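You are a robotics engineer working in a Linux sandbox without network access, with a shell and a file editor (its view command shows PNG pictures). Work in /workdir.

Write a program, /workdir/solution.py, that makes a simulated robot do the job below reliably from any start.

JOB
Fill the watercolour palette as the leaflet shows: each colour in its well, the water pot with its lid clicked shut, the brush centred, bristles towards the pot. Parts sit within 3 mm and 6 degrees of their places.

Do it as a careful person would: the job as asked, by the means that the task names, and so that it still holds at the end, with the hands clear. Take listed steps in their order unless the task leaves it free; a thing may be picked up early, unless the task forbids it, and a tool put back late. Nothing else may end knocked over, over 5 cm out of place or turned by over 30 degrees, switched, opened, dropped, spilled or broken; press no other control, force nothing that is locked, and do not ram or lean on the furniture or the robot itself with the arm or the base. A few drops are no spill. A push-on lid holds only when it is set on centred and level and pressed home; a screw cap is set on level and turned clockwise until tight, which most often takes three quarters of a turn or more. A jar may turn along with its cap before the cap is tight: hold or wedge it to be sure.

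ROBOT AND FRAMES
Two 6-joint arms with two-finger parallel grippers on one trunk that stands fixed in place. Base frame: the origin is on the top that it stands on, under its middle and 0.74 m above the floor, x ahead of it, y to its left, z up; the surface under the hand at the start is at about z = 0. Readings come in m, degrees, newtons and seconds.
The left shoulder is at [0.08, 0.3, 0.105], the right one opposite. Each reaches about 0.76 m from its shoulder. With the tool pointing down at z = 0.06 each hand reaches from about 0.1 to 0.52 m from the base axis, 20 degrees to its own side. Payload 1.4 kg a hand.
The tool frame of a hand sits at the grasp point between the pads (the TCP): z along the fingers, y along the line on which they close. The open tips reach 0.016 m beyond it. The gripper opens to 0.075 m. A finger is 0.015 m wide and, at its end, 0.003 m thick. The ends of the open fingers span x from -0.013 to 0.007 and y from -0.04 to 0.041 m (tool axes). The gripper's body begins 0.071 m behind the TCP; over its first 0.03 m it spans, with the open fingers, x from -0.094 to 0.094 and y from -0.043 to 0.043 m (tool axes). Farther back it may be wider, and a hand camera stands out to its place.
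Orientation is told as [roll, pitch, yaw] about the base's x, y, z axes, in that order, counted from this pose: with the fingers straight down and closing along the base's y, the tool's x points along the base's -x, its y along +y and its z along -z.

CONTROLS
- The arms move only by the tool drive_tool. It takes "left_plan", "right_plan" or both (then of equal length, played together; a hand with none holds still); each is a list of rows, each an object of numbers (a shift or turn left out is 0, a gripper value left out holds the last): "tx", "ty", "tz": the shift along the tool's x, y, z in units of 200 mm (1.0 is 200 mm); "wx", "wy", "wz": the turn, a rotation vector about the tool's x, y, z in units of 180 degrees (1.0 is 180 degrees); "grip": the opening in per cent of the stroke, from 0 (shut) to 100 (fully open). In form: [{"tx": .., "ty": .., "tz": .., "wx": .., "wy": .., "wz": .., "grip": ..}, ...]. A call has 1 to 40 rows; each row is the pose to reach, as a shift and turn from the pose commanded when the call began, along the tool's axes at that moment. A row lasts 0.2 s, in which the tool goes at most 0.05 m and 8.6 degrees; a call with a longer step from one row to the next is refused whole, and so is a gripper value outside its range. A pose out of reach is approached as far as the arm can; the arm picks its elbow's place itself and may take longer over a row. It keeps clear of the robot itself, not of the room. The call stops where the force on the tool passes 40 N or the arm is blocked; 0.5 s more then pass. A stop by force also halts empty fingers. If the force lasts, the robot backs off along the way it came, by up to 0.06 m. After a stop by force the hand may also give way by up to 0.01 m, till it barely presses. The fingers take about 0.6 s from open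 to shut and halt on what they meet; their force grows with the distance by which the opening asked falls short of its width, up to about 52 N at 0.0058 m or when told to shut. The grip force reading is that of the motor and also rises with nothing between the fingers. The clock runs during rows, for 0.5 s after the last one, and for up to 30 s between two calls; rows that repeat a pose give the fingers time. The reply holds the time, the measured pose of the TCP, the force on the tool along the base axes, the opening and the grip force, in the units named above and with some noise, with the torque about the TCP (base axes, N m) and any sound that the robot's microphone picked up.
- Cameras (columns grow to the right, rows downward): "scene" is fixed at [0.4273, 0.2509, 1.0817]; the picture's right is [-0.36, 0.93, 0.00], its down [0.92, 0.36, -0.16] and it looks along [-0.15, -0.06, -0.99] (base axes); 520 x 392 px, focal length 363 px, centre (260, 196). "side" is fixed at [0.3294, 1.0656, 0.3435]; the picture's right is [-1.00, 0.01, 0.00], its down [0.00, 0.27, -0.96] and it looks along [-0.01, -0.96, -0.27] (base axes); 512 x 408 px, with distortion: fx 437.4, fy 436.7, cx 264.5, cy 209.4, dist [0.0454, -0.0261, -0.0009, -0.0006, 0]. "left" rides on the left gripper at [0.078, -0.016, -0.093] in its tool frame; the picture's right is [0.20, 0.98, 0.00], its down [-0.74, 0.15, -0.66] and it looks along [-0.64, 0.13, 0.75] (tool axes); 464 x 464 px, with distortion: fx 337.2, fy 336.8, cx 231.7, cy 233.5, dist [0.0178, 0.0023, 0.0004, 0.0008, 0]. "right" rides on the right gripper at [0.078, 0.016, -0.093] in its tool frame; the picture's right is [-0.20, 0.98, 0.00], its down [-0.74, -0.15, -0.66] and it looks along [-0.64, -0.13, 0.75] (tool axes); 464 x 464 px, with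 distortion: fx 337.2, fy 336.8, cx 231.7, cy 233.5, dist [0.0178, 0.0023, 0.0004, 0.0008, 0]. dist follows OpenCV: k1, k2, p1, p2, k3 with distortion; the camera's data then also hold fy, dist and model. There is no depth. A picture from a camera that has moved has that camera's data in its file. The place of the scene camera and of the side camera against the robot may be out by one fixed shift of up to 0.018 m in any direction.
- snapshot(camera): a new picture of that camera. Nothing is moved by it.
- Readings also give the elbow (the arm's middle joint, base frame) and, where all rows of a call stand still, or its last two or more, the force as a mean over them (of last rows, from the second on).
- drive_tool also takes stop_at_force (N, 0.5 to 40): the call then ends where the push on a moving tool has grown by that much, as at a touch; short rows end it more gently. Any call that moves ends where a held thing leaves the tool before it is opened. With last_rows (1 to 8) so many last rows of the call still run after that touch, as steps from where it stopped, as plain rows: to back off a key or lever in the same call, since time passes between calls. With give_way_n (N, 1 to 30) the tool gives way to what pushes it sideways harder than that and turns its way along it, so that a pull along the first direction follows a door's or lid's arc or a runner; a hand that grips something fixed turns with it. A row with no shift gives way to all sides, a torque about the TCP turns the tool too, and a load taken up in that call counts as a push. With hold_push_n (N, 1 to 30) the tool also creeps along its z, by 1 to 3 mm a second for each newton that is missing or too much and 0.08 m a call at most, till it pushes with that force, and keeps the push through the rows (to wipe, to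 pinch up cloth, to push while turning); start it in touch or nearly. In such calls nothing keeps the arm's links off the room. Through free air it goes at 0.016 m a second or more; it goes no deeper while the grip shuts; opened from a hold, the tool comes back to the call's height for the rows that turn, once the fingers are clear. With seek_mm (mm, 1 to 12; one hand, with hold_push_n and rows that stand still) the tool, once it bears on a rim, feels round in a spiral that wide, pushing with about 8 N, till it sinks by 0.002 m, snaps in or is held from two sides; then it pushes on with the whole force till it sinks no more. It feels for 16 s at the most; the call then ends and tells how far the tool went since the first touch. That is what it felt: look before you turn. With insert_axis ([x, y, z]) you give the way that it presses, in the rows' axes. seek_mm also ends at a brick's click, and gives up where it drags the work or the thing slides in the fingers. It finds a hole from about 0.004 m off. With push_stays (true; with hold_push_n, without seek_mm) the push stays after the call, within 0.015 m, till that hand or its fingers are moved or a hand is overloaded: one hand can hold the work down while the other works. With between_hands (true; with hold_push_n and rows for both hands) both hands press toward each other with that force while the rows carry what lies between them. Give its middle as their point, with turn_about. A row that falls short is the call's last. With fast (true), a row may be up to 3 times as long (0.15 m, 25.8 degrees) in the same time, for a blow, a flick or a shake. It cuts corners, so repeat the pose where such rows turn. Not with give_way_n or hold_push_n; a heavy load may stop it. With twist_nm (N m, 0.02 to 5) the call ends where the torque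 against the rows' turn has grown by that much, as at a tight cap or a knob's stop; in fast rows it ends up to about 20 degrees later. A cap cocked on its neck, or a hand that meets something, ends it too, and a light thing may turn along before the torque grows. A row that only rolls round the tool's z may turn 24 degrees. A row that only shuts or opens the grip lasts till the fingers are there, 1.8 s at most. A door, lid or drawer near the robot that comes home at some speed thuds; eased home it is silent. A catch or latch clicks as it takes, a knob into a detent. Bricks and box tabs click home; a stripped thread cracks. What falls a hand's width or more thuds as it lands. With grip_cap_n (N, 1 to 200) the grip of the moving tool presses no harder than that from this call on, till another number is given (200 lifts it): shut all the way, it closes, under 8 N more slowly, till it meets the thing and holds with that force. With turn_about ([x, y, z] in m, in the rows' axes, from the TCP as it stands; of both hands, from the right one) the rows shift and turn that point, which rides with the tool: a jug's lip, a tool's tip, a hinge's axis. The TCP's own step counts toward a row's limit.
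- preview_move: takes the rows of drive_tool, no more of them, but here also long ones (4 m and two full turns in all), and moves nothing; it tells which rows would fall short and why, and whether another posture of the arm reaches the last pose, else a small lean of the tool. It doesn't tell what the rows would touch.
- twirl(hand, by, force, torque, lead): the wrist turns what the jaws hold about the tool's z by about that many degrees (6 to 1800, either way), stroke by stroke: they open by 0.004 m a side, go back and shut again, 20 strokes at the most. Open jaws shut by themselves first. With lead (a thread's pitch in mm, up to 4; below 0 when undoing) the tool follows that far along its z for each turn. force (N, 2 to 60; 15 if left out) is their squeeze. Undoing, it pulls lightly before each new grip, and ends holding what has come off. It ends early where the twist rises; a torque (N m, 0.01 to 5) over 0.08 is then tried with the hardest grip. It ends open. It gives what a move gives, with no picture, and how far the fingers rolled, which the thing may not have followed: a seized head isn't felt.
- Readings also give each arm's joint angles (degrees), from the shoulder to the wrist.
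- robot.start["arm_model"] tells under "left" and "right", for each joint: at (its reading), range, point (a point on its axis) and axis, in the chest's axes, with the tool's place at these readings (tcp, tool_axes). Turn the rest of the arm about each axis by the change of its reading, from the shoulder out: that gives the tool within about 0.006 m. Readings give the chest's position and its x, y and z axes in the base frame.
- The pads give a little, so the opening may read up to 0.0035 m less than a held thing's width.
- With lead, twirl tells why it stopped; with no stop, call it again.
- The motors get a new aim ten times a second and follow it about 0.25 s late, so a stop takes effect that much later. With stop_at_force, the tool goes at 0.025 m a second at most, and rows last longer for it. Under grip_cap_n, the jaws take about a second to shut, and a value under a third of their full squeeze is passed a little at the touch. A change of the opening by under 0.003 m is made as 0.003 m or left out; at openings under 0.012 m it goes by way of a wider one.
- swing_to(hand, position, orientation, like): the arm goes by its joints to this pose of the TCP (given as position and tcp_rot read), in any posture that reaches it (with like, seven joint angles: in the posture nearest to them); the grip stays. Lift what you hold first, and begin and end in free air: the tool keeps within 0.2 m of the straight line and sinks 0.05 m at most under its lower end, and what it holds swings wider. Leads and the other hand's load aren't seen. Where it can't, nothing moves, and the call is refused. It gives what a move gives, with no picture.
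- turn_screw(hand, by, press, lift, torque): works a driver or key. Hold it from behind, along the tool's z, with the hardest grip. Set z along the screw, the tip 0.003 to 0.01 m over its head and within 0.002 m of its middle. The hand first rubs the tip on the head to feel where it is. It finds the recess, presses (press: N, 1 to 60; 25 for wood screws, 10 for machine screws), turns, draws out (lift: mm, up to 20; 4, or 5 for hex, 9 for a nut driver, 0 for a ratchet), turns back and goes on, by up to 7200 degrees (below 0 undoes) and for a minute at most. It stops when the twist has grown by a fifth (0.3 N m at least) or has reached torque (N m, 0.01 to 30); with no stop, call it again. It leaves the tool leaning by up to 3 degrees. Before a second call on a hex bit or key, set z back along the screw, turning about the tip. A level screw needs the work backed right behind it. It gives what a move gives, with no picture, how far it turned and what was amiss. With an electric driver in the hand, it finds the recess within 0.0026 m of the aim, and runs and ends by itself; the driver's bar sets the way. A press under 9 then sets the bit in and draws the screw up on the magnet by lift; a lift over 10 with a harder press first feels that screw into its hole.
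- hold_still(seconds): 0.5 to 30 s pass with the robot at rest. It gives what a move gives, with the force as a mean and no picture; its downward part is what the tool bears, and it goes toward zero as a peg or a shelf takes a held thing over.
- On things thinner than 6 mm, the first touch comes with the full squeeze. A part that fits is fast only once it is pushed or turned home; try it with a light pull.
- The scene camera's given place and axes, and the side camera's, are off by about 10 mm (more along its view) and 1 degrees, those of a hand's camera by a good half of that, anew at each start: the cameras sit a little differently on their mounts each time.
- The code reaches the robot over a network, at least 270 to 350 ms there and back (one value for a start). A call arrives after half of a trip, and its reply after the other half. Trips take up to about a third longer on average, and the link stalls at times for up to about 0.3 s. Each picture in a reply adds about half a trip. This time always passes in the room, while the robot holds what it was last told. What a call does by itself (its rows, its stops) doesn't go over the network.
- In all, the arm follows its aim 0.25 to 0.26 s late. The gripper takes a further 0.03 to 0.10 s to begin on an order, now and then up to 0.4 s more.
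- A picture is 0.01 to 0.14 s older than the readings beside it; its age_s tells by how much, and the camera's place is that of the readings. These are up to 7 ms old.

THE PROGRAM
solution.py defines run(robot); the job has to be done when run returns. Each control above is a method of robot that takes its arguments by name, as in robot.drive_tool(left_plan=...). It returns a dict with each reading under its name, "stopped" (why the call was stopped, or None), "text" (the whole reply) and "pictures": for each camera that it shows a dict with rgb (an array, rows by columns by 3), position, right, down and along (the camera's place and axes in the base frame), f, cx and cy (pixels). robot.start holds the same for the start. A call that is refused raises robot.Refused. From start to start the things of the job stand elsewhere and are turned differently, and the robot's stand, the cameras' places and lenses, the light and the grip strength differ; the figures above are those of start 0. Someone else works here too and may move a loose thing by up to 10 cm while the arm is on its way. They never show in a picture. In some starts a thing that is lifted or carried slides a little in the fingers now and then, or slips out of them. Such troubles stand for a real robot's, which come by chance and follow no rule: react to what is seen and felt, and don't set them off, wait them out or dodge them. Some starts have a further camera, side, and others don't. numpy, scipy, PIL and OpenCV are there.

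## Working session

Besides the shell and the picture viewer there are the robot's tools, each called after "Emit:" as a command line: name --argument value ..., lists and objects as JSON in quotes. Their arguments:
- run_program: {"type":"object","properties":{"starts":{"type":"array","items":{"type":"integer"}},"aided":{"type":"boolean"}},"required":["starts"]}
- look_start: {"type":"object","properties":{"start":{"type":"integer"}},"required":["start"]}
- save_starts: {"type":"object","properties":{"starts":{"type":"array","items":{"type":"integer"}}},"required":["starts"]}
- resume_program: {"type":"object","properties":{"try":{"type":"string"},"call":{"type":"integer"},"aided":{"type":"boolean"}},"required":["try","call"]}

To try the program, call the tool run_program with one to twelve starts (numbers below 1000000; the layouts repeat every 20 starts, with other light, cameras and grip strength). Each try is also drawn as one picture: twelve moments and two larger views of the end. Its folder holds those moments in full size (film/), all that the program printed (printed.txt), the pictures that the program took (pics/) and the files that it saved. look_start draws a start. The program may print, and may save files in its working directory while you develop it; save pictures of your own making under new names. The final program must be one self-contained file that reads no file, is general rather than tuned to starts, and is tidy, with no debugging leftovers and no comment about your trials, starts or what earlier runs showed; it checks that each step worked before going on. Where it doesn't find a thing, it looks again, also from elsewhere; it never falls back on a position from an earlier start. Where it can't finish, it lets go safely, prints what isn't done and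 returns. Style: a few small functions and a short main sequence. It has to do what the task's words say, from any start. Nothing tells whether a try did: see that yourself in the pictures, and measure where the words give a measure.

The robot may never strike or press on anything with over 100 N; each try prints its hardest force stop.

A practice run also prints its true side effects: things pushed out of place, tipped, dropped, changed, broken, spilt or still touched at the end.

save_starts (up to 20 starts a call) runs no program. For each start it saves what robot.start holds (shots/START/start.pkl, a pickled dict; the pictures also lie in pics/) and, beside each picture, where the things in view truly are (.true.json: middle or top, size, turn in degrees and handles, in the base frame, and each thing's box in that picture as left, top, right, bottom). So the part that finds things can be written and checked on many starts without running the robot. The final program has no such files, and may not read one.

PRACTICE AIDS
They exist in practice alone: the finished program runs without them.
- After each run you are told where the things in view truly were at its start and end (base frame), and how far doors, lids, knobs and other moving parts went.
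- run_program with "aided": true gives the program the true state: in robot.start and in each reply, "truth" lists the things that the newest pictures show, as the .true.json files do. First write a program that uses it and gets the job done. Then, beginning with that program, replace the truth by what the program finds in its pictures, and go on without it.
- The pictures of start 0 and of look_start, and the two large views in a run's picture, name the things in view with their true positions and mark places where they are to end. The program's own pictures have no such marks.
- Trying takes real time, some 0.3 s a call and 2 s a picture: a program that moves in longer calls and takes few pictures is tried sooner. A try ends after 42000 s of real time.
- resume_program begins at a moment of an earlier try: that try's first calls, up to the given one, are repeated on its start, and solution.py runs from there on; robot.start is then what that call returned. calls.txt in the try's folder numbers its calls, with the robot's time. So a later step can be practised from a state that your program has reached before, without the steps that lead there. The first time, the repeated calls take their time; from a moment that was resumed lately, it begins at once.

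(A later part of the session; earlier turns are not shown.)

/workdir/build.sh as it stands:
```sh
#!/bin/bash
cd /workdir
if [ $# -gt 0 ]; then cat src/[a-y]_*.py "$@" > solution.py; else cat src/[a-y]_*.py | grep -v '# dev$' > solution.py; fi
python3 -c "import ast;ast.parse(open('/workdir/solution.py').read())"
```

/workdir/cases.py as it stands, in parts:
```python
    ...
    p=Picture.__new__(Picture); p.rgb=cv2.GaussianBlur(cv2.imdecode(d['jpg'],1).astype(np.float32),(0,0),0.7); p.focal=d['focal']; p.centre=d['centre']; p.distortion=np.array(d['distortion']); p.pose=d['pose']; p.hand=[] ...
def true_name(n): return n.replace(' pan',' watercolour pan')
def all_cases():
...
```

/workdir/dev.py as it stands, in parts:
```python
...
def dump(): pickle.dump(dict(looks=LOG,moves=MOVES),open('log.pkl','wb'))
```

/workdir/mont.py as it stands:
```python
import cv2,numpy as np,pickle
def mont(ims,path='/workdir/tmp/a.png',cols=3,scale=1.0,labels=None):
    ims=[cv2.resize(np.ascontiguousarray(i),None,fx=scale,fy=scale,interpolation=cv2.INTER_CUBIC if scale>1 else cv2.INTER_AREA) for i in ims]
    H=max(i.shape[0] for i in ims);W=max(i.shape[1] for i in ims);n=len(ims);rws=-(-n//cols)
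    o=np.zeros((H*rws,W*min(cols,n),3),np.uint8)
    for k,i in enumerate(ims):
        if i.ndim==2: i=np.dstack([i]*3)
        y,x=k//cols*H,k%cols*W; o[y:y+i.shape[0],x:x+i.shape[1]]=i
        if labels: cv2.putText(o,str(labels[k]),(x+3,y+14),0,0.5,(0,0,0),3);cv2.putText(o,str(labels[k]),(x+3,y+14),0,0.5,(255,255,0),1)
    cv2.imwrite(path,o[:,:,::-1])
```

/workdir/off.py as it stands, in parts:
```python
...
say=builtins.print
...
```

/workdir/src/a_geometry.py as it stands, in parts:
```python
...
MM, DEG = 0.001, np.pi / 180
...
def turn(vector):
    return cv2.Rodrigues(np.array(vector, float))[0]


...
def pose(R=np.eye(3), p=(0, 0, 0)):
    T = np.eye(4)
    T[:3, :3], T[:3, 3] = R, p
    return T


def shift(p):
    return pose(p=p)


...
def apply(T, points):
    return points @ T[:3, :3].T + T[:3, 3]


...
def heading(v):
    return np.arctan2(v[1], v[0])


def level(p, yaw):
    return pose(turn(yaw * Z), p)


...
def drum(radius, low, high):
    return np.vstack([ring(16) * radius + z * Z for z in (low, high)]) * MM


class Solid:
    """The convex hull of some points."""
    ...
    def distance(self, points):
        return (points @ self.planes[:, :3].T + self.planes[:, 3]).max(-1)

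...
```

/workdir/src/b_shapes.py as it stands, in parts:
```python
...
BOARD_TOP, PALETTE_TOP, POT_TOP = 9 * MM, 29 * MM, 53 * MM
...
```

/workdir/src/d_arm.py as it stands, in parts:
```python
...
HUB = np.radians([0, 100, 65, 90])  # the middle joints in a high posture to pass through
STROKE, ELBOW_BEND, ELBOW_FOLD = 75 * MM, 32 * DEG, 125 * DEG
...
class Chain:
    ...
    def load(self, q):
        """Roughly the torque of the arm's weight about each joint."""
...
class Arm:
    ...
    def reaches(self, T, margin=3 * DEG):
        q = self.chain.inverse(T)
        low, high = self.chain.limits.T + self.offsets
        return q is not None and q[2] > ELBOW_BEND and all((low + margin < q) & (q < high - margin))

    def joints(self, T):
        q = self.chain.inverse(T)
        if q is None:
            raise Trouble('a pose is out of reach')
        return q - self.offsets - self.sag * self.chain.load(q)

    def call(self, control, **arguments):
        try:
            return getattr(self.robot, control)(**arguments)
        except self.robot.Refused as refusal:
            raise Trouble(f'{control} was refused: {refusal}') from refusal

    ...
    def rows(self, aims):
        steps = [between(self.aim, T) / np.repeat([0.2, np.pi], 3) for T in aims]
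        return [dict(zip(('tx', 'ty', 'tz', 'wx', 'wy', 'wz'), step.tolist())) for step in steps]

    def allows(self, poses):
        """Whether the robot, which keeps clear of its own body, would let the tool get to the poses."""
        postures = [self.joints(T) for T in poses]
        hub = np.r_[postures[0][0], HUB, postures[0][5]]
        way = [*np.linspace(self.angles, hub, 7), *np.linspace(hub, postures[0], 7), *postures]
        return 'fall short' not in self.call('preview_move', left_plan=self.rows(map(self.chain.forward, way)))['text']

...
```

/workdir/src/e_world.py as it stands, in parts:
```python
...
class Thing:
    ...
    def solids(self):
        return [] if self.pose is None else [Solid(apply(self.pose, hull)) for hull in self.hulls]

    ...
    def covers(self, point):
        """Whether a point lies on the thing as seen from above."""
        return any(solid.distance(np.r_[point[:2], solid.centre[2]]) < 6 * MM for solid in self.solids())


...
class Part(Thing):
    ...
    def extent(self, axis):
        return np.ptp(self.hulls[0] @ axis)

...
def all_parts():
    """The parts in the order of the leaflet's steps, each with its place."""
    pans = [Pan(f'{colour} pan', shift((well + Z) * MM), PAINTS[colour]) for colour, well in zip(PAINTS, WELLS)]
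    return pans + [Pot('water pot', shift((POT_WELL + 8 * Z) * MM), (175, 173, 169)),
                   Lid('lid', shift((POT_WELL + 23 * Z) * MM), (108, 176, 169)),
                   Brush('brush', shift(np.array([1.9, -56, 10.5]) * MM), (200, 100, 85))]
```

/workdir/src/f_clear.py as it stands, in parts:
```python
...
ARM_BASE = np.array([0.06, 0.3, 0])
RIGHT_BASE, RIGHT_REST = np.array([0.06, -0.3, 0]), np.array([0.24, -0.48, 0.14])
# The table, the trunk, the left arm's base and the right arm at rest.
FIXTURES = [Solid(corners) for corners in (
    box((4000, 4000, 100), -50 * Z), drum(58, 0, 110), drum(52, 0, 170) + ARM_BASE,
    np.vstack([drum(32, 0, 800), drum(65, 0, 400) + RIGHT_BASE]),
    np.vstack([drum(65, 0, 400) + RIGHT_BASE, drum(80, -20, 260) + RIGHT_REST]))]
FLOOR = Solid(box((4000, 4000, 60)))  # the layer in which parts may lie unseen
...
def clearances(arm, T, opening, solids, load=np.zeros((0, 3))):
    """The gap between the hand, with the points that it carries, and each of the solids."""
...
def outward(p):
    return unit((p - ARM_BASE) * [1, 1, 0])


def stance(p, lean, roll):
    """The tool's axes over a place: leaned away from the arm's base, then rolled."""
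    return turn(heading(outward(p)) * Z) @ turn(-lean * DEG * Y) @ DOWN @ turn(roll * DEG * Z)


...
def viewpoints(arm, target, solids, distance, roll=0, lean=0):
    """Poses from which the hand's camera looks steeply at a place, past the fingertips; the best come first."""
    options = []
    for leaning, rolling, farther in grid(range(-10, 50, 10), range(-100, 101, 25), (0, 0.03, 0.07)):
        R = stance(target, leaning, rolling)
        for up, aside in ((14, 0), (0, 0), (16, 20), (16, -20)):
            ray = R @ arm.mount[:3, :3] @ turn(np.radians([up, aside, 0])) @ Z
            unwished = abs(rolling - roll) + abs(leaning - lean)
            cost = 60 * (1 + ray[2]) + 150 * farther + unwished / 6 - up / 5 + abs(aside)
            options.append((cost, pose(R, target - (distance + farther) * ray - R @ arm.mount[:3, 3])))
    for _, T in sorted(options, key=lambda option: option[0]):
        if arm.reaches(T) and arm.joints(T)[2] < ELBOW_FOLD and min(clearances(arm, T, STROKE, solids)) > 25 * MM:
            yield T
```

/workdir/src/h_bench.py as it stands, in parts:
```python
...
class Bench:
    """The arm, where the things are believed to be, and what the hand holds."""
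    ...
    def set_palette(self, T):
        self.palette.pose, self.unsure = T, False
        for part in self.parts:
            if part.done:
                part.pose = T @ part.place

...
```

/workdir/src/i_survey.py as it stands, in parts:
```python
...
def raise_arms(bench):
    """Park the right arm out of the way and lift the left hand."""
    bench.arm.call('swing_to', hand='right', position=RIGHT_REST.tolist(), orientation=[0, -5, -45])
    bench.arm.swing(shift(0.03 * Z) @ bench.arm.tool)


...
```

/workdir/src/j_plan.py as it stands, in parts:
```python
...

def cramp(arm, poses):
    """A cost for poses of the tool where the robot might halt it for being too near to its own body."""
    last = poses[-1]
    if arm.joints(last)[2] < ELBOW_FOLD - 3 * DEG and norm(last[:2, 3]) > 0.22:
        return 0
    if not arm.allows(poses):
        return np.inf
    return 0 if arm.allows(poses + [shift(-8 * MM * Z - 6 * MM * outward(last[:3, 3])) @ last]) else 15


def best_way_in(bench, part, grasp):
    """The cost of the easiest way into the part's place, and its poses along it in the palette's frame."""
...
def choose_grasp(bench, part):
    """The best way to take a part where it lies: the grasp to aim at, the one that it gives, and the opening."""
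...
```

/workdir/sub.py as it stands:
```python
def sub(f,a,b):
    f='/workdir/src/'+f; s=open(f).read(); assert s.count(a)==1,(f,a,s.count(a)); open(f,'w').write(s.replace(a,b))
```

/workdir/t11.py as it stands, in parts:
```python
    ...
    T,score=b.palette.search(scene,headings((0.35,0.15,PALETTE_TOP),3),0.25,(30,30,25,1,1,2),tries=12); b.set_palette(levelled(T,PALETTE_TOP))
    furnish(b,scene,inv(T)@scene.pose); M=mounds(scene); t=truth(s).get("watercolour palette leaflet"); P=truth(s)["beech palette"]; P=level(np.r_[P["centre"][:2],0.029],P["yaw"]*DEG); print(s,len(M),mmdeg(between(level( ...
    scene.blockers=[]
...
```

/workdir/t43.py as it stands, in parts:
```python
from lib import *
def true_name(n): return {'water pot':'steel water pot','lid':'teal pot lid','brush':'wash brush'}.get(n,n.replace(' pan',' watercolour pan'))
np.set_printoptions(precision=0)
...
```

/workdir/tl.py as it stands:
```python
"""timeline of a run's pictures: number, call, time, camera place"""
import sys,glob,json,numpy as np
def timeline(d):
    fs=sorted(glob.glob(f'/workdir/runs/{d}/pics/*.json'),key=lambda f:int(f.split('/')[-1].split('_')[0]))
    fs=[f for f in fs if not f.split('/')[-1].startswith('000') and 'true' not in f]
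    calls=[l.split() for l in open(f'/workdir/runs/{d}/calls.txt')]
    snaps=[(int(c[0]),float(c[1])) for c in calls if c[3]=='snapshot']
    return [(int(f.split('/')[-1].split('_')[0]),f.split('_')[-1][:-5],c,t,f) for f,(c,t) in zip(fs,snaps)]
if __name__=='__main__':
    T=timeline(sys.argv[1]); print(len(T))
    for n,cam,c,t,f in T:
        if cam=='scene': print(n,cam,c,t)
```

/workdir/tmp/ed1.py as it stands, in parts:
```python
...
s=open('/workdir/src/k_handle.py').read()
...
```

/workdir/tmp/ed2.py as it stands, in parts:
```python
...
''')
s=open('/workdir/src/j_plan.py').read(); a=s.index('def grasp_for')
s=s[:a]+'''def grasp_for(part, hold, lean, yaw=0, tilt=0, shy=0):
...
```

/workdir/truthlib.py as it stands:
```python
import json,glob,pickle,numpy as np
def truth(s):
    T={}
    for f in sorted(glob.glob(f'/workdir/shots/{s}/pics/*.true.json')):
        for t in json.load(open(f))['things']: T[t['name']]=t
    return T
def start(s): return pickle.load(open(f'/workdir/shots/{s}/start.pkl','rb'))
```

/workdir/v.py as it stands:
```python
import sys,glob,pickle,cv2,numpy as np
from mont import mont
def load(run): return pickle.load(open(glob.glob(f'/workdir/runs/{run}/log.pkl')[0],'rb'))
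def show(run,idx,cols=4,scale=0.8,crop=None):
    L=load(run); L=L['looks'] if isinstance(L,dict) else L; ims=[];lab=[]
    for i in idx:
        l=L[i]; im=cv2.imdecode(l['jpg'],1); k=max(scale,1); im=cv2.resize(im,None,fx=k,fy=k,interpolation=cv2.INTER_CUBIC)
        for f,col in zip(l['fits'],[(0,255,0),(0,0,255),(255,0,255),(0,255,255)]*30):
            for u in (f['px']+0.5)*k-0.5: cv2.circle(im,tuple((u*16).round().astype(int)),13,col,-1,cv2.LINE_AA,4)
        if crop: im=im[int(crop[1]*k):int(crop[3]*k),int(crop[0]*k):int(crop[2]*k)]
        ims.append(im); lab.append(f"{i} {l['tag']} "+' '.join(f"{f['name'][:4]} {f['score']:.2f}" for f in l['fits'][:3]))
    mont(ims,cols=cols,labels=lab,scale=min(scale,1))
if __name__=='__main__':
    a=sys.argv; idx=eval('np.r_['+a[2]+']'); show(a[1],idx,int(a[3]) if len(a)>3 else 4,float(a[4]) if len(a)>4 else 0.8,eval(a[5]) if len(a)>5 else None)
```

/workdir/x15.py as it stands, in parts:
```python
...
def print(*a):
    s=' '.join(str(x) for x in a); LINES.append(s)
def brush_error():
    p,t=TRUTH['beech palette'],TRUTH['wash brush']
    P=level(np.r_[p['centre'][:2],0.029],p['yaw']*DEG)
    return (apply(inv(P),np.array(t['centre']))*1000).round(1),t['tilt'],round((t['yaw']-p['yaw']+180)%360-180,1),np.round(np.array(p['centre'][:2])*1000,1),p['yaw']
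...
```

View /workdir/tmp/a.png

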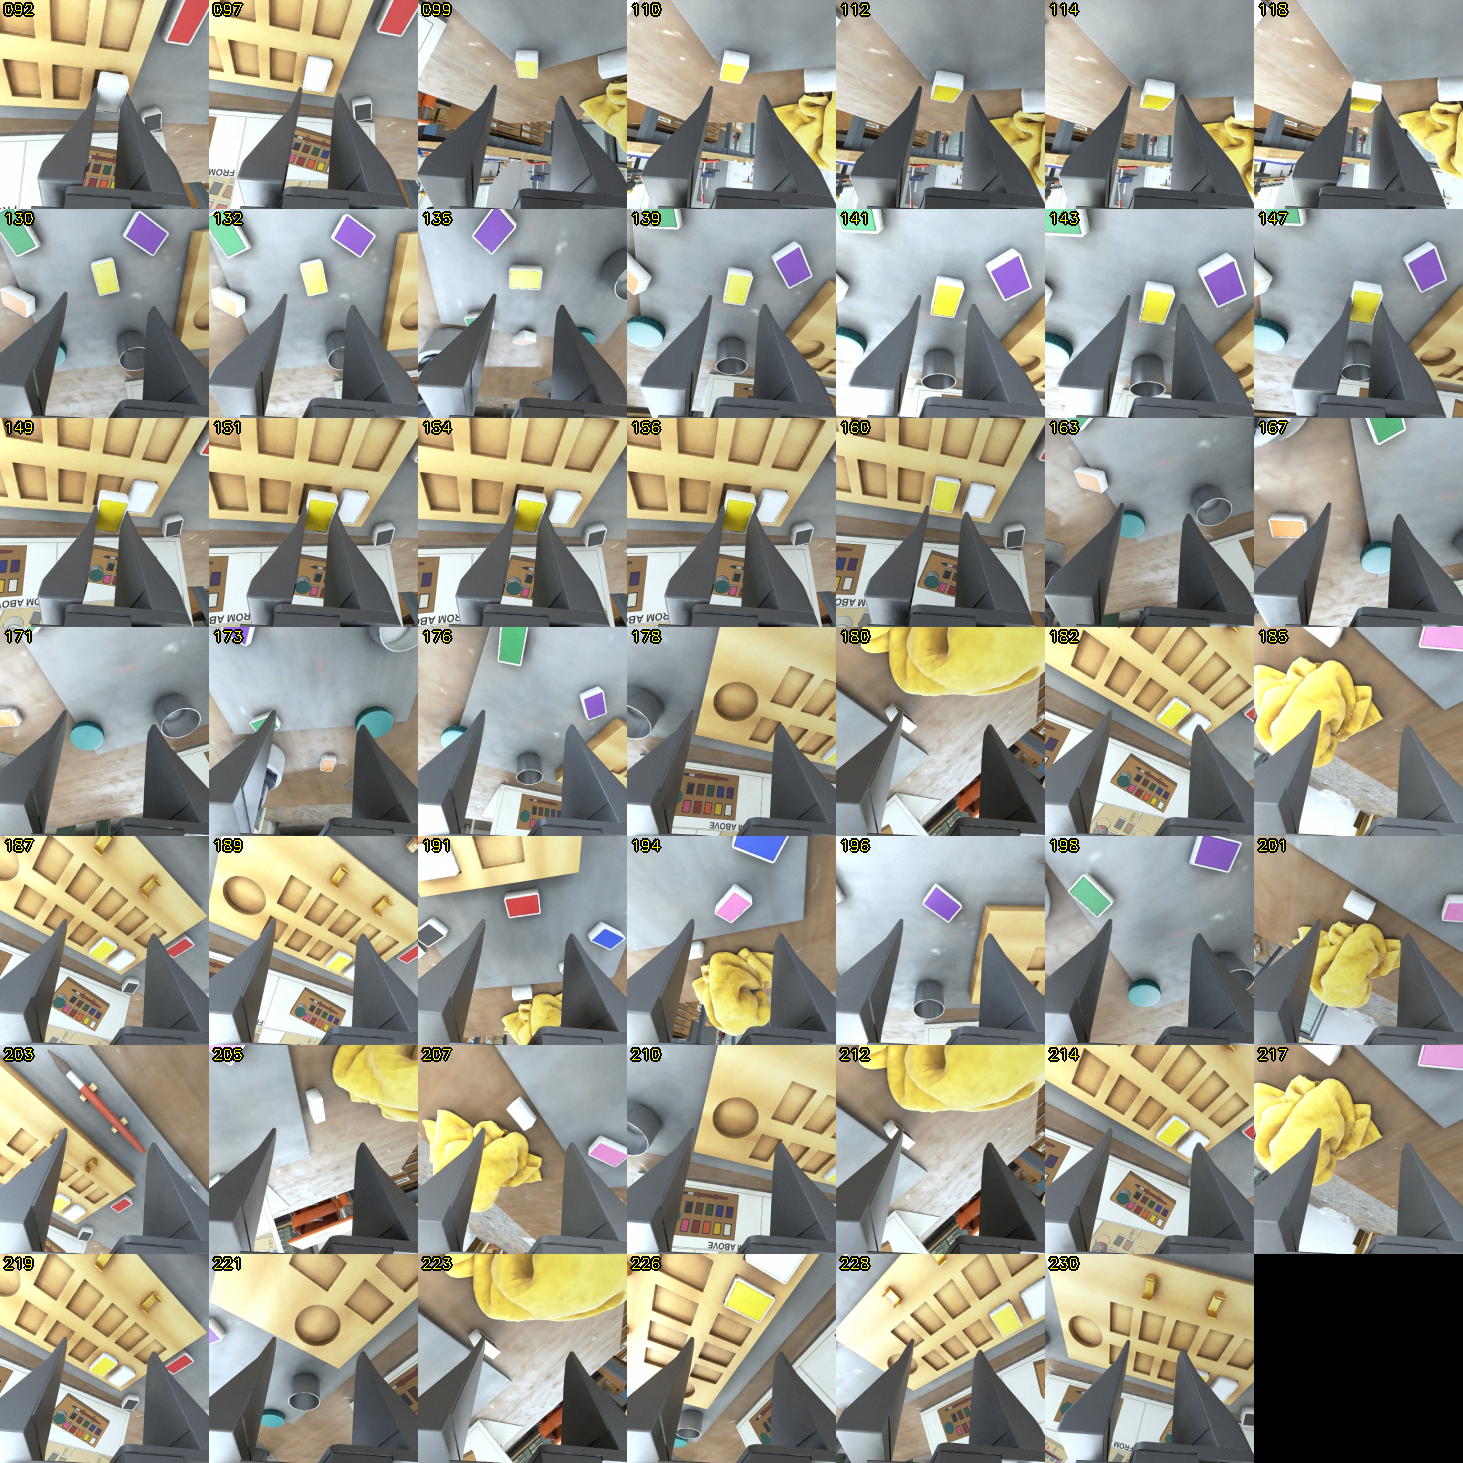

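```bash
cd /workdir; cat off.py; cat t93.py | head -60; ls shots | tr '\n' ' '; nproc; python3 -c "
import pickle;s=pickle.load(open('shots/7/start.pkl','rb'));import pprint;pprint.pprint(s['arm_model'],width=170)"
```

```text
"""offline replay of a non-dev run's pictures"""
from lib import *
import json
from tl import timeline
import builtins
QUIET=[True]
def print(*a,**k):
    if not QUIET[0]: builtins.print(*a,**k)
say=builtins.print
class Replay:
    def __init__(s,d):
        s.d=d; s.T={n:(cam,c,t,f) for n,cam,c,t,f in timeline(d)}; s.order=sorted(s.T)
        s.start=pickle.load(open(f'/workdir/shots/{d.split("start")[1]}/start.pkl','rb')); s.n=None
        s.bench=b=Bench(s); arm=b.arm; arm.reply=dict(arm.reply)
        s.n=s.order[0]; arm.mount=find_mount(arm)
        scenes=[n for n in s.order if s.T[n][0]=='scene']
        s.overview(scenes[0]); seen=b.palette.pose
        it=iter([n for n in s.order if n>scenes[0]])
        b.view=lambda *a,**k: s.look(next(it))
        calibrate(b); b.correction=b.palette.pose@inv(seen); del b.view
    def data(s,n):
        f=s.T[n][3]; d=json.load(open(f)); d['rgb']=cv2.imread(f[:-4]+'png')[...,::-1].copy(); return d
    def snapshot(s,camera): return dict(pictures={camera:s.data(s.n)})
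    def look(s,n,opening=0.075):
        s.n=n; s.bench.arm.reply['left_opening']=opening; return s.bench.arm.look()
    def overview(s,n):
        s.n=n; s.bench.travel=lambda *a,**k: None
        return overview(s.bench)
    def lefts(s,a,b): return [n for n in s.order if a<=n<=b and s.T[n][0]=='left']
from lib import *
import collections
B=pickle.load(open('tmp/brush.pkl','rb')); brush=PARTS['brush']; k0=int(sys.argv[1]); cnt=collections.Counter()
def kind(T,ref):
    d=between(ref,T)
    if norm(d[1:3])>0.03 or abs(T[:3,0]@ref[:3,0])<0.98: return 'other'
    return 'rev' if T[:3,0]@ref[:3,0]<0 else 'ok' if abs(d[0])<0.012 else 'shift'
if k0==0:
  for o in B:
    p=pic(o['l']); ref=o['ref']
    ray=p.pose[:3,:3]@turn(np.radians([14,0,0]))@Z; foot=p.eye+ray*(0.009-p.eye[2])/ray[2]
    guesses=[pose(R,foot+Z*brush.extent(R[2])/2) for R in brush.rests]
    T,s=brush.refit(p,*p.search(brush,guesses,0.6*brush.extent(Y)+brush.slack,brush.doubt,tries=3))
    s*=min(0.2+p.shows(apply(T,p.trace(brush.outline,T)[0][:,:3])).mean(),1)
    cnt[kind(T,ref) if s>0.5 else 'none']+=1
else:
  M=[]
  for f in sorted(glob.glob('runs/*/log.pkl')):
    L=pickle.load(open(f,'rb'))
    if not isinstance(L,dict) or 'looks' not in L: continue
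    for i,l in enumerate(L['looks']):
        for x in l.get('fits',[]):
            if x['name']=='brush' and l['tag']=='view' and x['score']>0.43 and 'jpg' in l:
                p=pic(l); where='clips' if x['T'][2,3]>0.033 else 'holders'
                brush.pose=x['T']; a=brush.is_reversed(p); brush.pose=x['T']@brush.reverse; b=brush.is_reversed(p)
                cnt[where,bool(a),bool(b)]+=1
                if a or not b: print(f,i,round(x['score'],2),a,b)
print(cnt)
0 1 10 11 110 12 125 13 14 15 16 17 18 19 2 20 21 22 23 24 25 26 27 28 29 3 30 31 32 33 34 35 36 37 38 39 4 40 41 42 43 44 45 46 47 48 49 5 50 51 52 53 54 55 56 57 58 59 6 7 8 9 2
{'left': {'at': [0.43, 25.65, 0.0, 75.2, 80.08, 89.72, 0.43],
          'axis': [[0.0, 0.0, -1.0], [0.0076, 1.0, 0.0], [0.0, 0.0, 0.0], [0.0076, 1.0, 0.0], [0.0076, 1.0, 0.0], [0.9998, -0.0076, -0.0163], [0.0163, 0.0048, 0.9999]],
          'point': [[0.06, 0.3, -0.0409],
                    [0.08, 0.2998, 0.0],
                    [0.08, 0.2998, 0.0],
                    [0.1943, 0.299, 0.238],
                    [0.4462, 0.2971, 0.2508],
                    [0.4845, 0.2968, 0.1762],
                    [0.4444, 0.2969, 0.1415]],
          'range': [[-148.0, 173.0], [-88.0, 118.0], [0.0, 0.0], [2.0, 175.0], [-88.0, 88.0], [2.0, 178.0], [-118.0, 118.0]],
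          'slides': [False, False, False, False, False, False, False],
          'tcp': [0.3983, 0.2963, 0.0113],
          'tool_axes': [[-0.9999, 0.0001, 0.0163], [0.0, 1.0, -0.0048], [-0.0163, -0.0048, -0.9999]]},
 'right': {'at': [0.35, 26.5, 0.0, 72.76, 83.16, 89.67, 0.38],
           'axis': [[0.0, 0.0, 1.0],
                    [-0.0062, 1.0, 0.0],
                    [0.0, 0.0, 0.0],
                    [-0.0062, 1.0, 0.0],
                    [-0.0062, 1.0, 0.0],
                    [-0.9991, -0.0062, 0.0422],
                    [-0.0423, 0.0055, -0.9991]],
           'point': [[0.06, -0.3, -0.0409],
                     [0.08, -0.2999, 0.0],
                     [0.08, -0.2999, 0.0],
                     [0.1978, -0.2991, 0.2363],
                     [0.4493, -0.2976, 0.2561],
                     [0.4856, -0.2974, 0.1805],
                     [0.4446, -0.2974, 0.1469]],
           'range': [[-148.0, 173.0], [-88.0, 118.0], [0.0, 0.0], [2.0, 175.0], [-88.0, 88.0], [2.0, 178.0], [-118.0, 118.0]],
           'slides': [False, False, False, False, False, False, False],
           'tcp': [0.3951, -0.2967, 0.0179],
           'tool_axes': [[-0.9991, 0.0004, 0.0423], [0.0006, 1.0, 0.0055], [-0.0423, 0.0055, -0.9991]]}}
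```

```bash
cd /workdir; cat lib.py | head -40; cat > t94.py <<'EOF'
"""coverage: from where can a pan be looked at and taken (own model only)"""
from off import *
import time
class Fake:
    def __init__(s): s.start=pickle.load(open('shots/7/start.pkl','rb'))
def make():
    b=Bench(Fake()); b.arm.allows=lambda poses: True
    b.palette.pose=level((0.375,0.163,PALETTE_TOP),-135*DEG); b.board.pose=level((0.361,0.177,BOARD_TOP),-135*DEG)
    b.leaflet.pose=level((0.545,-0.01,0),-135*DEG)
    return b
if __name__=='__main__':
    b=make(); pan=b.parts[2]; rng=np.random.default_rng(0)
    xs=np.arange(0.0,0.22,0.03); ys=np.arange(-0.26,0.27,0.04)
    say('      '+' '.join(f'{y:7.2f}' for y in ys))
    for x in xs:
        row=[]
        for y in ys:
            p=np.array([x,y,0.007]); 
            if norm(p[:2])<0.08 or norm(p-ARM_BASE)<0.08 or norm(p-RIGHT_BASE)<0.08: row.append('      .'); continue
            if b.board.covers(p): p[2]+=BOARD_TOP
            pan.pose=level(p,rng.uniform(0,np.pi))
            v=next(viewpoints(b.arm,p,b.solids()+[FLOOR],0.15),None)
            try: choose_grasp(b,pan); g='G'
            except Trouble: g='-'
            row.append('     '+('V' if v is not None else '-')+g)
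        say(f'{x:5.2f} '+' '.join(row),flush=True)
EOF
timeout 560 python3 t94.py
```

```text
import glob,pickle,sys,time
from truthlib import *
from mont import mont
for f in sorted(glob.glob("/workdir/src/[a-y]_*.py")): exec(compile("".join(l if not l.rstrip().endswith("# dev") else l[:len(l)-len(l.lstrip())]+"pass\n" for l in open(f)),f,"exec"))
np.set_printoptions(precision=2,suppress=True,linewidth=170)
class FakeRobot:
    def __init__(s,n): s.start=start(n)
def overlay(pic,items,crop=None,scale=2):
    im=cv2.resize(np.clip(pic.rgb,0,255).astype(np.uint8),None,fx=scale,fy=scale,interpolation=cv2.INTER_CUBIC)
    for outline,T,col in items:
        rows,at,n=pic.trace(outline,T); seen=pic.shows(apply(T,rows[:,:3]))
        for u in (at[seen]+0.5)*scale-0.5: cv2.circle(im,tuple((u*16).round().astype(int)),14,col,-1,cv2.LINE_AA,4)
    if crop is not None:
        c,h=crop; c=(np.clip(pic.pixels(c),h,np.array(pic.rgb.shape[1::-1])-h)*scale).astype(int); h=int(h*scale); im=im[c[1]-h:c[1]+h,c[0]-h:c[0]+h]
    return im
def pic_of(l):
    p=Picture.__new__(Picture); p.rgb=l['rgb'].astype(np.float32); p.focal=l['focal']; p.centre=l['centre']; p.distortion=np.array(l['distortion']); p.pose=l['pose']
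    p.blockers=[]; p.hand=[Solid(apply(l['tool'],h)) for h in hand_hulls(l['opening'])]; return p
def mmdeg(v): return v*np.repeat([1000,57.296],3)
from v import load
def pic(l):
    d=dict(l); d['rgb']=cv2.GaussianBlur(cv2.imdecode(l['jpg'],1).astype(np.float32),(0,0),0.7); return pic_of(d)
PARTS={p.name:p for p in all_parts()}
        -0.26   -0.22   -0.18   -0.14   -0.10   -0.06   -0.02    0.02    0.06    0.10    0.14    0.18    0.22    0.26
 0.00       .      --      --      --      --       .       .       .       .      VG      VG      VG      VG       .
 0.03       .      --      --      --      --       .       .       .       .      VG      VG      VG      VG       .
 0.06       .      --      --      --      --      -G       .       .      VG      VG      VG      VG      VG       .
 0.09       .      --      --      -G      VG      VG      VG      VG      VG      VG      VG      VG      VG       .
 0.12       .      --      V-      VG      VG      VG      VG      VG      VG      VG      VG      VG      VG       .
 0.15      VG      VG      VG      VG      VG      VG      VG      VG      VG      VG      VG      VG      VG      VG
 0.18      VG      VG      VG      VG      VG      VG      VG      VG      VG      VG      VG      VG      VG      VG
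 0.21      VG      VG      VG      VG      VG      VG      VG      VG      VG      VG      VG      VG      VG      VG
```

```bash
cd /workdir; cat truthlib.py; cat > t95.py <<'EOF'
"""after a random move of 5..10 cm: can the part be looked at and taken (own model only)?"""
from t94 import *
import collections
k0=int(sys.argv[1]); rng=np.random.default_rng(k0); OUT=[]
def tn(n): return {'water pot':'steel water pot','lid':'teal pot lid','brush':'wash brush'}.get(n,n.replace(' pan',' watercolour pan'))
t0=time.time()
for rep in range(50):
  for n in range(k0,20,2):
    if time.time()-t0>500: break
    tr={t['name']:t for f in glob.glob(f'shots/{n}/pics/*.true.json') for t in (lambda j: j if isinstance(j,list) else j.get('things',j))(json.load(open(f)))}
    b=make()
    for th,name,z in ((b.palette,'beech palette',PALETTE_TOP),(b.board,'watercolour board',BOARD_TOP),(b.leaflet,'watercolour palette leaflet',0)):
        if name in tr: th.pose=level(np.r_[tr[name]['centre'][:2],z],tr[name]['yaw']*DEG)
    for p in b.parts:
        if tn(p.name) in tr: p.pose=level(tr[tn(p.name)]['centre'],tr[tn(p.name)]['yaw']*DEG)
    i=rng.integers(12); part=b.parts[i]
    if part.pose is None: continue
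    for p in b.parts[:i]: p.done=True
    b.set_palette(b.palette.pose); old=part.pose.copy()
    for _ in range(50):
        a=rng.uniform(0,2*np.pi); p=old[:3,3]+rng.uniform(0.05,0.1)*np.array([np.cos(a),np.sin(a),0])
        p[2]=part.extent(Z)/2+BOARD_TOP*b.board.covers(p); T=level(p,heading(old[:,0]))
        others=[s for th in [b.palette,b.leaflet]+b.parts if th is not part for s in th.solids()]+FIXTURES[1:3]+[Solid(drum(52,0,170)+RIGHT_BASE)]
        if min(s.distance(apply(T,part.outside)).min() for s in others)>0.012: break
    part.pose=T
    v=next(viewpoints(b.arm,p,b.solids()+[FLOOR],0.15),None) is not None
    try: choose_grasp(b,part); g=True
    except Trouble: g=False
    OUT.append((n,part.name,p,v,g))
    if not (v and g and norm(p-ARM_BASE)<0.69): say(n,part.name,old[:2,3],'->',p[:2].round(3),'r',norm(p-ARM_BASE).round(3),v,g,flush=True)
say(len(OUT),'cases'); pickle.dump(OUT,open(f'tmp/cov{k0}.pkl','wb'))
EOF
(timeout 570 python3 t95.py 0 > tmp/c0.txt 2>&1 &) ; timeout 570 python3 t95.py 1 > tmp/c1.txt 2>&1; sleep 5; cat tmp/c0.txt tmp/c1.txt
```

```text
import json,glob,pickle,numpy as np
def truth(s):
    T={}
    for f in sorted(glob.glob(f'/workdir/shots/{s}/pics/*.true.json')):
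        for t in json.load(open(f))['things']: T[t['name']]=t
    return T
def start(s): return pickle.load(open(f'/workdir/shots/{s}/start.pkl','rb'))
18 orange pan [ 0.13 -0.06] -> [ 0.09 -0.13] r 0.435 False False
124 cases
11 white pan [ 0.12 -0.06] -> [ 0.07 -0.04] r 0.344 False True
13 yellow pan [0.7  0.31] -> [0.77 0.3 ] r 0.713 False False
134 cases
```

```bash
cd /workdir; python3 - <<'EOF'
import glob,cv2,json,numpy as np
from mont import mont
d='runs/036_start127'
calls=[l.split() for l in open(d+'/calls.txt')]
fs=sorted(glob.glob(d+'/pics/*_left.png'),key=lambda f:int(f.split('/')[-1].split('_')[0]))
nums=[int(f.split('/')[-1].split('_')[0]) for f in fs]
sc=sorted(int(f.split('/')[-1].split('_')[0]) for f in glob.glob(d+'/pics/*_scene.png'))
sel=[]
for s in sc:
    if 169<=s<=660: sel+= [i for i,n in enumerate(nums) if n<s][-3:]
mont([cv2.imread(fs[i])[...,::-1] for i in sel],cols=6,labels=[nums[i] for i in sel],scale=.52)
print(sc,[ (nums[i],np.round(json.load(open(fs[i][:-3]+'json'))['position'],2).tolist()) for i in sel])
EOF
```

```text
[0, 6, 27, 128, 169, 239, 302, 366, 472, 519, 581, 645, 867, 971] [(160, [0.38, 0.22, 0.17]), (163, [0.16, 0.06, 0.21]), (167, [0.07, 0.01, 0.16]), (232, [0.32, 0.11, 0.21]), (234, [0.38, 0.21, 0.19]), (237, [0.27, 0.18, 0.2]), (296, [0.42, 0.32, 0.2]), (298, [0.48, 0.51, 0.17]), (300, [0.34, 0.23, 0.2]), (360, [0.34, 0.1, 0.2]), (362, [0.36, 0.13, 0.2]), (364, [0.3, 0.2, 0.2]), (458, [0.52, 0.47, 0.06]), (460, [0.52, 0.47, 0.05]), (463, [0.51, 0.48, 0.07]), (506, [0.15, -0.04, 0.17]), (508, [0.15, -0.04, 0.16]), (511, [0.16, -0.04, 0.18]), (575, [0.48, 0.51, 0.17]), (577, [0.38, 0.18, 0.17]), (579, [0.33, 0.16, 0.17]), (639, [0.38, 0.27, 0.2]), (641, [0.32, 0.22, 0.2]), (643, [0.38, 0.29, 0.2])]
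```

View /workdir/tmp/a.png

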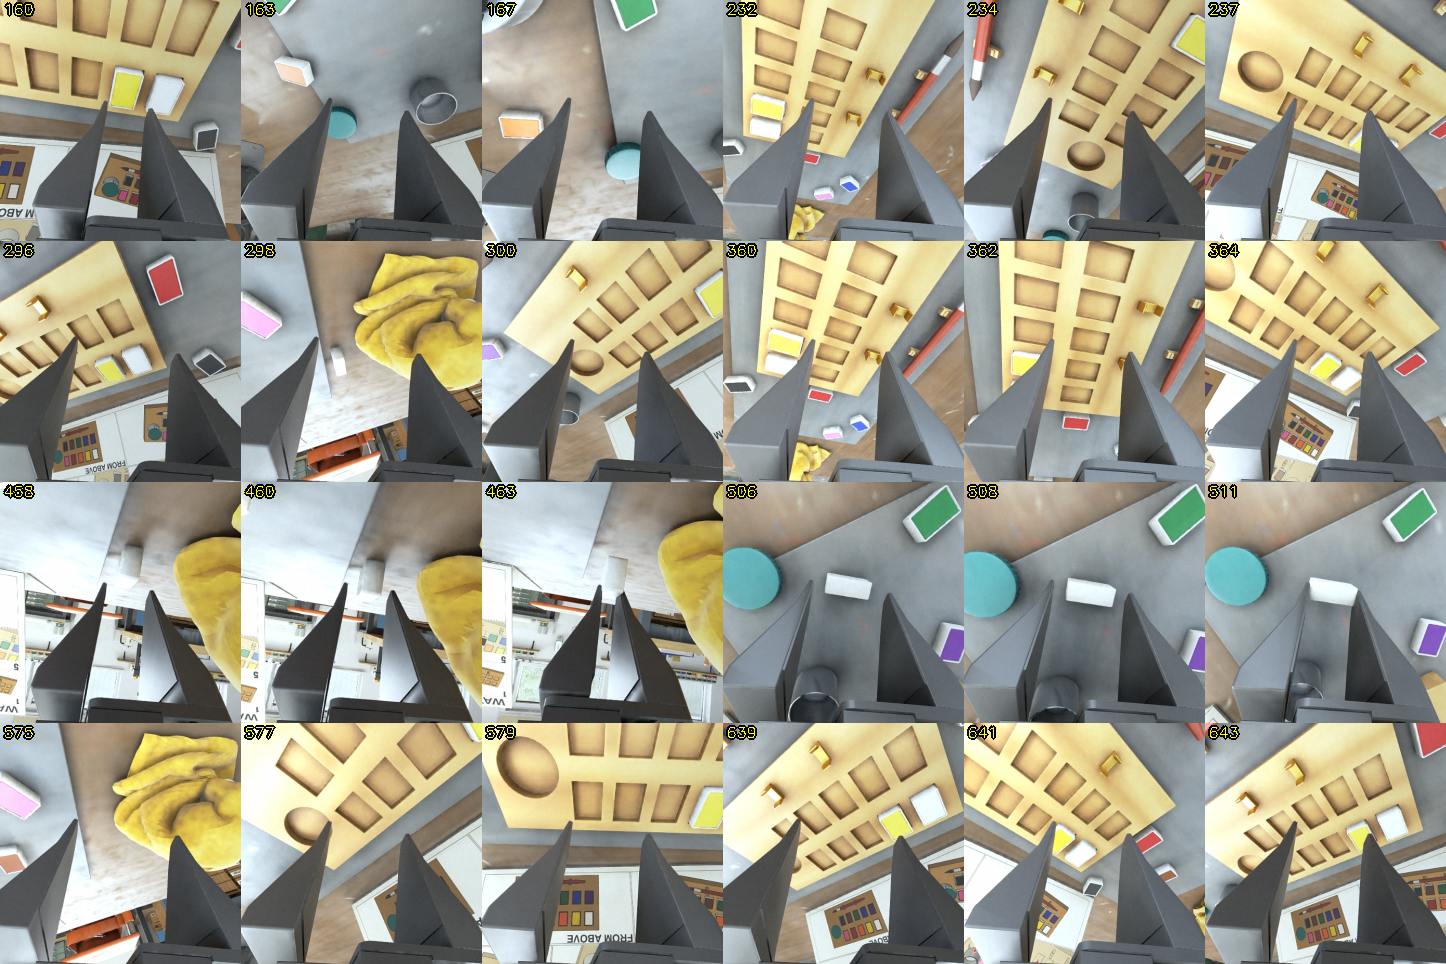

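```bash
cd /workdir; cat > x16.py <<'EOF'
# practice only: which poses between trunk and right arm does the robot allow?
import builtins
def print(*a): pass
def run(robot):
    bench=Bench(robot); raise_arms(bench); arm=bench.arm; rng=np.random.default_rng(1); out=[]
    solids=FIXTURES[:3]+[Solid(drum(32,0,800))]+FIXTURES[4:]
    while len(out)<500:
        p=np.array([rng.uniform(0.0,0.13),rng.uniform(-0.2,-0.02),rng.choice([0.02,0.02,0.05,0.09])])
        R=turn(np.r_[rng.normal(0,0.4,2),0])@stance(p,0,rng.uniform(-110,110)); T=pose(R,p)
        if not arm.reaches(T) or clearances(arm,T,0.044,solids).min()<0: continue
        q=arm.joints(T); hub=np.r_[q[0]*0.8,HUB,q[5]]
        way=[*np.linspace(arm.angles,hub,7),*np.linspace(hub,q,7)]
        text=arm.call('preview_move',left_plan=arm.rows(map(arm.chain.forward,way)))['text']
        out.append((T,q,arm.allows([T]),text))
    import pickle; pickle.dump(out,open('wedge.pkl','wb')); builtins.print(np.mean([o[2] for o in out]),np.mean(['fall short' not in o[3] for o in out]))
EOF
./build.sh x16.py
```

```text
(no output)
```

Emit:
run_program --starts '[7]' --aided true

```text
start 7: the program ran to its end; ended at 369 s after 1002 calls; force stops 0; side effects: none; picture: runs/037_start7/film.png
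truly, at the start (base frame, m): beech palette middle [0.375, 0.166, 0.028], turned -136.0 degrees; white watercolour pan middle [0.224, 0.015, 0.016], turned -86.0 degrees; yellow watercolour pan middle [0.655, 0.3, 0.016], turned -76.0 degrees; orange watercolour pan middle [0.125, -0.04, 0.015], turned -67.0 degrees; red watercolour pan middle [0.471, 0.287, 0.016], turned -136.0 degrees; pink watercolour pan middle [0.514, 0.411, 0.016], turned 78.0 degrees; purple watercolour pan middle [0.195, 0.102, 0.016], turned 97.0 degrees; blue watercolour pan middle [0.449, 0.401, 0.016], turned 7.0 degrees; green watercolour pan middle [0.097, 0.029, 0.016], turned -120.0 degrees; brown watercolour pan middle [0.626, 0.393, 0.012], turned -2.0 degrees; black watercolour pan middle [0.571, 0.214, 0.016], turned 68.0 degrees; steel water pot middle [0.282, -0.012, 0.027], turned -136.0 degrees; wash brush middle [0.291, 0.253, 0.022], turned -136.0 degrees; teal pot lid middle [0.193, -0.096, 0.015], turned -78.0 degrees; watercolour board middle [0.361, 0.181, 0.009], turned -136.0 degrees; watercolour palette leaflet middle [0.558, -0.005, 0.133], turned -133.0 degrees
truly, at the end (base frame, m): beech palette middle [0.375, 0.166, 0.028], turned -136.0 degrees; white watercolour pan middle [0.224, 0.015, 0.016], turned -86.0 degrees; yellow watercolour pan middle [0.655, 0.3, 0.016], turned -76.0 degrees; orange watercolour pan middle [0.125, -0.04, 0.015], turned -67.0 degrees; red watercolour pan middle [0.471, 0.287, 0.016], turned -136.0 degrees; pink watercolour pan middle [0.514, 0.411, 0.016], turned 78.0 degrees; purple watercolour pan middle [0.195, 0.102, 0.016], turned 97.0 degrees; blue watercolour pan middle [0.449, 0.401, 0.016], turned 7.0 degrees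; green watercolour pan middle [0.097, 0.029, 0.016], turned -120.0 degrees; brown watercolour pan middle [0.626, 0.393, 0.012], turned -2.0 degrees; black watercolour pan middle [0.571, 0.214, 0.016], turned 68.0 degrees; steel water pot middle [0.282, -0.012, 0.027], turned -136.0 degrees; wash brush middle [0.291, 0.253, 0.022], turned -136.0 degrees; teal pot lid middle [0.193, -0.096, 0.015], turned -78.0 degrees; watercolour board middle [0.361, 0.181, 0.009], turned -136.0 degrees; watercolour palette leaflet middle [0.558, -0.005, 0.133], turned -133.0 degrees
0.584 0.774
```

```bash
cd /workdir; cp old/final_036.py solution.py; ls runs | tail -2
```

```text
036_start145
037_start7
```

```bash
cd /workdir; cat > t96.py <<'EOF'
from t94 import *
O=pickle.load(open('runs/037_start7/wedge.pkl','rb')); b=make(); arm=b.arm
q=np.degrees([o[1] for o in O]); a1=np.array([o[2] for o in O]); a2=np.array(['fall short' not in o[3] for o in O])
old=np.array([clearances(arm,o[0],0.044,FIXTURES).min() for o in O])
W=np.array([apply(o[0]@inv(arm.chain.tool),arm.chain.wrist) for o in O]); hd=np.degrees(heading((W-ARM_BASE).T))
for lo in range(60,104,2):
    m=(q[:,0]>=lo)&(q[:,0]<lo+2)
    if m.any(): say(lo,'heading',hd[m].mean().round(),'n',m.sum(),'allows',a1[m].mean().round(2),'via side hub',a2[m].mean().round(2),'old model ok',(old[m]>0).mean().round(2))
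say([o[3][:400] for o in O if 'fall short' in o[3]][:3])
m=(q[:,0]<80); say('refused below 80:',[(O[i][0][:3,3].round(2),q[i].round()) for i in np.where(m&~a2)[0][:12]])
EOF
python3 t96.py
```

```text
60 heading -61.0 n 3 allows 1.0 via side hub 1.0 old model ok 1.0
62 heading -63.0 n 6 allows 1.0 via side hub 1.0 old model ok 1.0
64 heading -65.0 n 7 allows 1.0 via side hub 1.0 old model ok 0.57
66 heading -67.0 n 9 allows 1.0 via side hub 1.0 old model ok 0.33
68 heading -69.0 n 19 allows 1.0 via side hub 1.0 old model ok 0.37
70 heading -71.0 n 18 allows 1.0 via side hub 1.0 old model ok 0.5
72 heading -73.0 n 34 allows 0.88 via side hub 0.88 old model ok 0.18
74 heading -75.0 n 29 allows 0.86 via side hub 0.9 old model ok 0.14
76 heading -77.0 n 30 allows 0.93 via side hub 0.93 old model ok 0.03
78 heading -79.0 n 41 allows 0.88 via side hub 0.88 old model ok 0.05
80 heading -81.0 n 45 allows 0.64 via side hub 0.78 old model ok 0.02
82 heading -83.0 n 34 allows 0.59 via side hub 0.71 old model ok 0.0
84 heading -85.0 n 27 allows 0.74 via side hub 0.89 old model ok 0.0
86 heading -87.0 n 36 allows 0.56 via side hub 0.81 old model ok 0.0
88 heading -89.0 n 21 allows 0.62 via side hub 0.81 old model ok 0.0
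90 heading -91.0 n 22 allows 0.32 via side hub 0.91 old model ok 0.0
92 heading -93.0 n 22 allows 0.05 via side hub 0.68 old model ok 0.0
94 heading -95.0 n 23 allows 0.0 via side hub 0.61 old model ok 0.0
96 heading -97.0 n 16 allows 0.0 via side hub 0.75 old model ok 0.0
98 heading -99.0 n 12 allows 0.0 via side hub 0.33 old model ok 0.0
100 heading -101.0 n 10 allows 0.0 via side hub 0.4 old model ok 0.0
102 heading -103.0 n 10 allows 0.0 via side hub 0.5 old model ok 0.0
["left hand would fall short: row 14 (row 14: the arm would meet the robot's body; short by 0.015 m and 2.0 degrees; no clear posture reaches the last pose from here; it does with the tool turned by [-4.0, -27.0, 13.0] degrees about the base axes)", "left hand would fall short: row 14 (row 14: the arm would meet the robot's body; short by 0.007 m and 1.0 degrees; no clear posture reaches the last pose from here; it does with the tool turned by [-9.0, 12.0, 2.0] degrees about the base axes)", "left hand would fall short: row 10, 11, 12, 13, 14 (row 10: the arm would meet the robot's body; short by 0.028 m and 5.0 degrees; no clear posture reaches the last pose from here; it does with the tool turned by [1.0, 15.0, 0.0] degrees about the base axes)"]
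refused below 80: [(array([ 0.09, -0.17,  0.05]), array([75., 55., 45., 76., 65., 25.])), (array([ 0.1 , -0.17,  0.05]), array([ 75.,  38.,  75.,  55.,  44., -74.])), (array([ 0.1 , -0.16,  0.02]), array([ 74.,  53.,  57.,  79.,  42., -95.])), (array([ 0.09, -0.15,  0.05]), array([79., 35., 76., 54., 82., 52.])), (array([ 0.08, -0.19,  0.09]), array([ 80.,  13., 124., -16.,  53., -82.])), (array([ 0.07, -0.15,  0.05]), array([76., 40., 72., 63., 69., 75.])), (array([ 0.13, -0.19,  0.02]), array([ 76.,  30.,  96.,  15.,  65., -25.])), (array([ 0.07, -0.18,  0.05]), array([79., 47., 59., 65., 73., 56.])), (array([ 0.12, -0.1 ,  0.09]), array([  77.,   29.,   74.,   79.,   64., -104.])), (array([ 0.08, -0.19,  0.02]), array([74., 65., 38., 83., 59., 72.])), (array([ 0.06, -0.16,  0.05]), array([80., 33., 83., 46., 74., 56.])), (array([ 0.12, -0.11,  0.02]), array([  79.,   32.,   85.,   64.,   71., -110.]))]
```

```bash
cd /workdir; python3 - <<'EOF'
from sub import sub
cramp='''def cramp(arm, poses):
    """A cost for poses of the tool where the robot might halt it for being too near to its own body."""
    last = poses[-1]
    if arm.joints(last)[2] < ELBOW_FOLD - 3 * DEG and norm(last[:2, 3]) > 0.22:
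        return 0
    if not arm.allows(poses):
        return np.inf
    return 0 if arm.allows(poses + [shift(-8 * MM * Z - 6 * MM * outward(last[:3, 3])) @ last]) else 15


'''
sub('j_plan.py',cramp,'')
sub('f_clear.py','def stance(p, lean, roll):',cramp+'def stance(p, lean, roll):')
sub('f_clear.py','''# The table, the trunk, the left arm's base and the right arm at rest.''','''# The table, the trunk's foot, the left arm's base, the trunk with what lies behind it, and the right arm at rest.''')
sub('f_clear.py','np.vstack([drum(32, 0, 800), drum(65, 0, 400) + RIGHT_BASE]),','np.vstack([drum(32, 0, 800), drum(32, 0, 400) + RIGHT_BASE * Y]),')
sub('f_clear.py','''        if arm.reaches(T) and arm.joints(T)[2] < ELBOW_FOLD and min(clearances(arm, T, STROKE, solids)) > 25 * MM:
            yield T
''','''        if arm.reaches(T) and arm.joints(T)[2] < ELBOW_FOLD and min(clearances(arm, T, STROKE, solids)) > 25 * MM:
            if cramp(arm, [T]) < np.inf:
                yield T
''')
EOF
timeout 560 python3 t94.py
```

```text
        -0.26   -0.22   -0.18   -0.14   -0.10   -0.06   -0.02    0.02    0.06    0.10    0.14    0.18    0.22    0.26
 0.00       .      --      --      --      --       .       .       .       .      VG      VG      VG      VG       .
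 0.03       .      --      --      --      --       .       .       .       .      VG      VG      VG      VG       .
 0.06       .      VG      VG      VG      VG      VG       .       .      VG      VG      VG      VG      VG       .
 0.09       .      VG      VG      VG      VG      VG      VG      VG      VG      VG      VG      VG      VG       .
 0.12       .      VG      VG      VG      VG      VG      VG      VG      VG      VG      VG      VG      VG       .
 0.15      VG      VG      VG      VG      VG      VG      VG      VG      VG      VG      VG      VG      VG      VG
 0.18      VG      VG      VG      VG      VG      VG      VG      VG      VG      VG      VG      VG      VG      VG
 0.21      VG      VG      VG      VG      VG      VG      VG      VG      VG      VG      VG      VG      VG      VG
```

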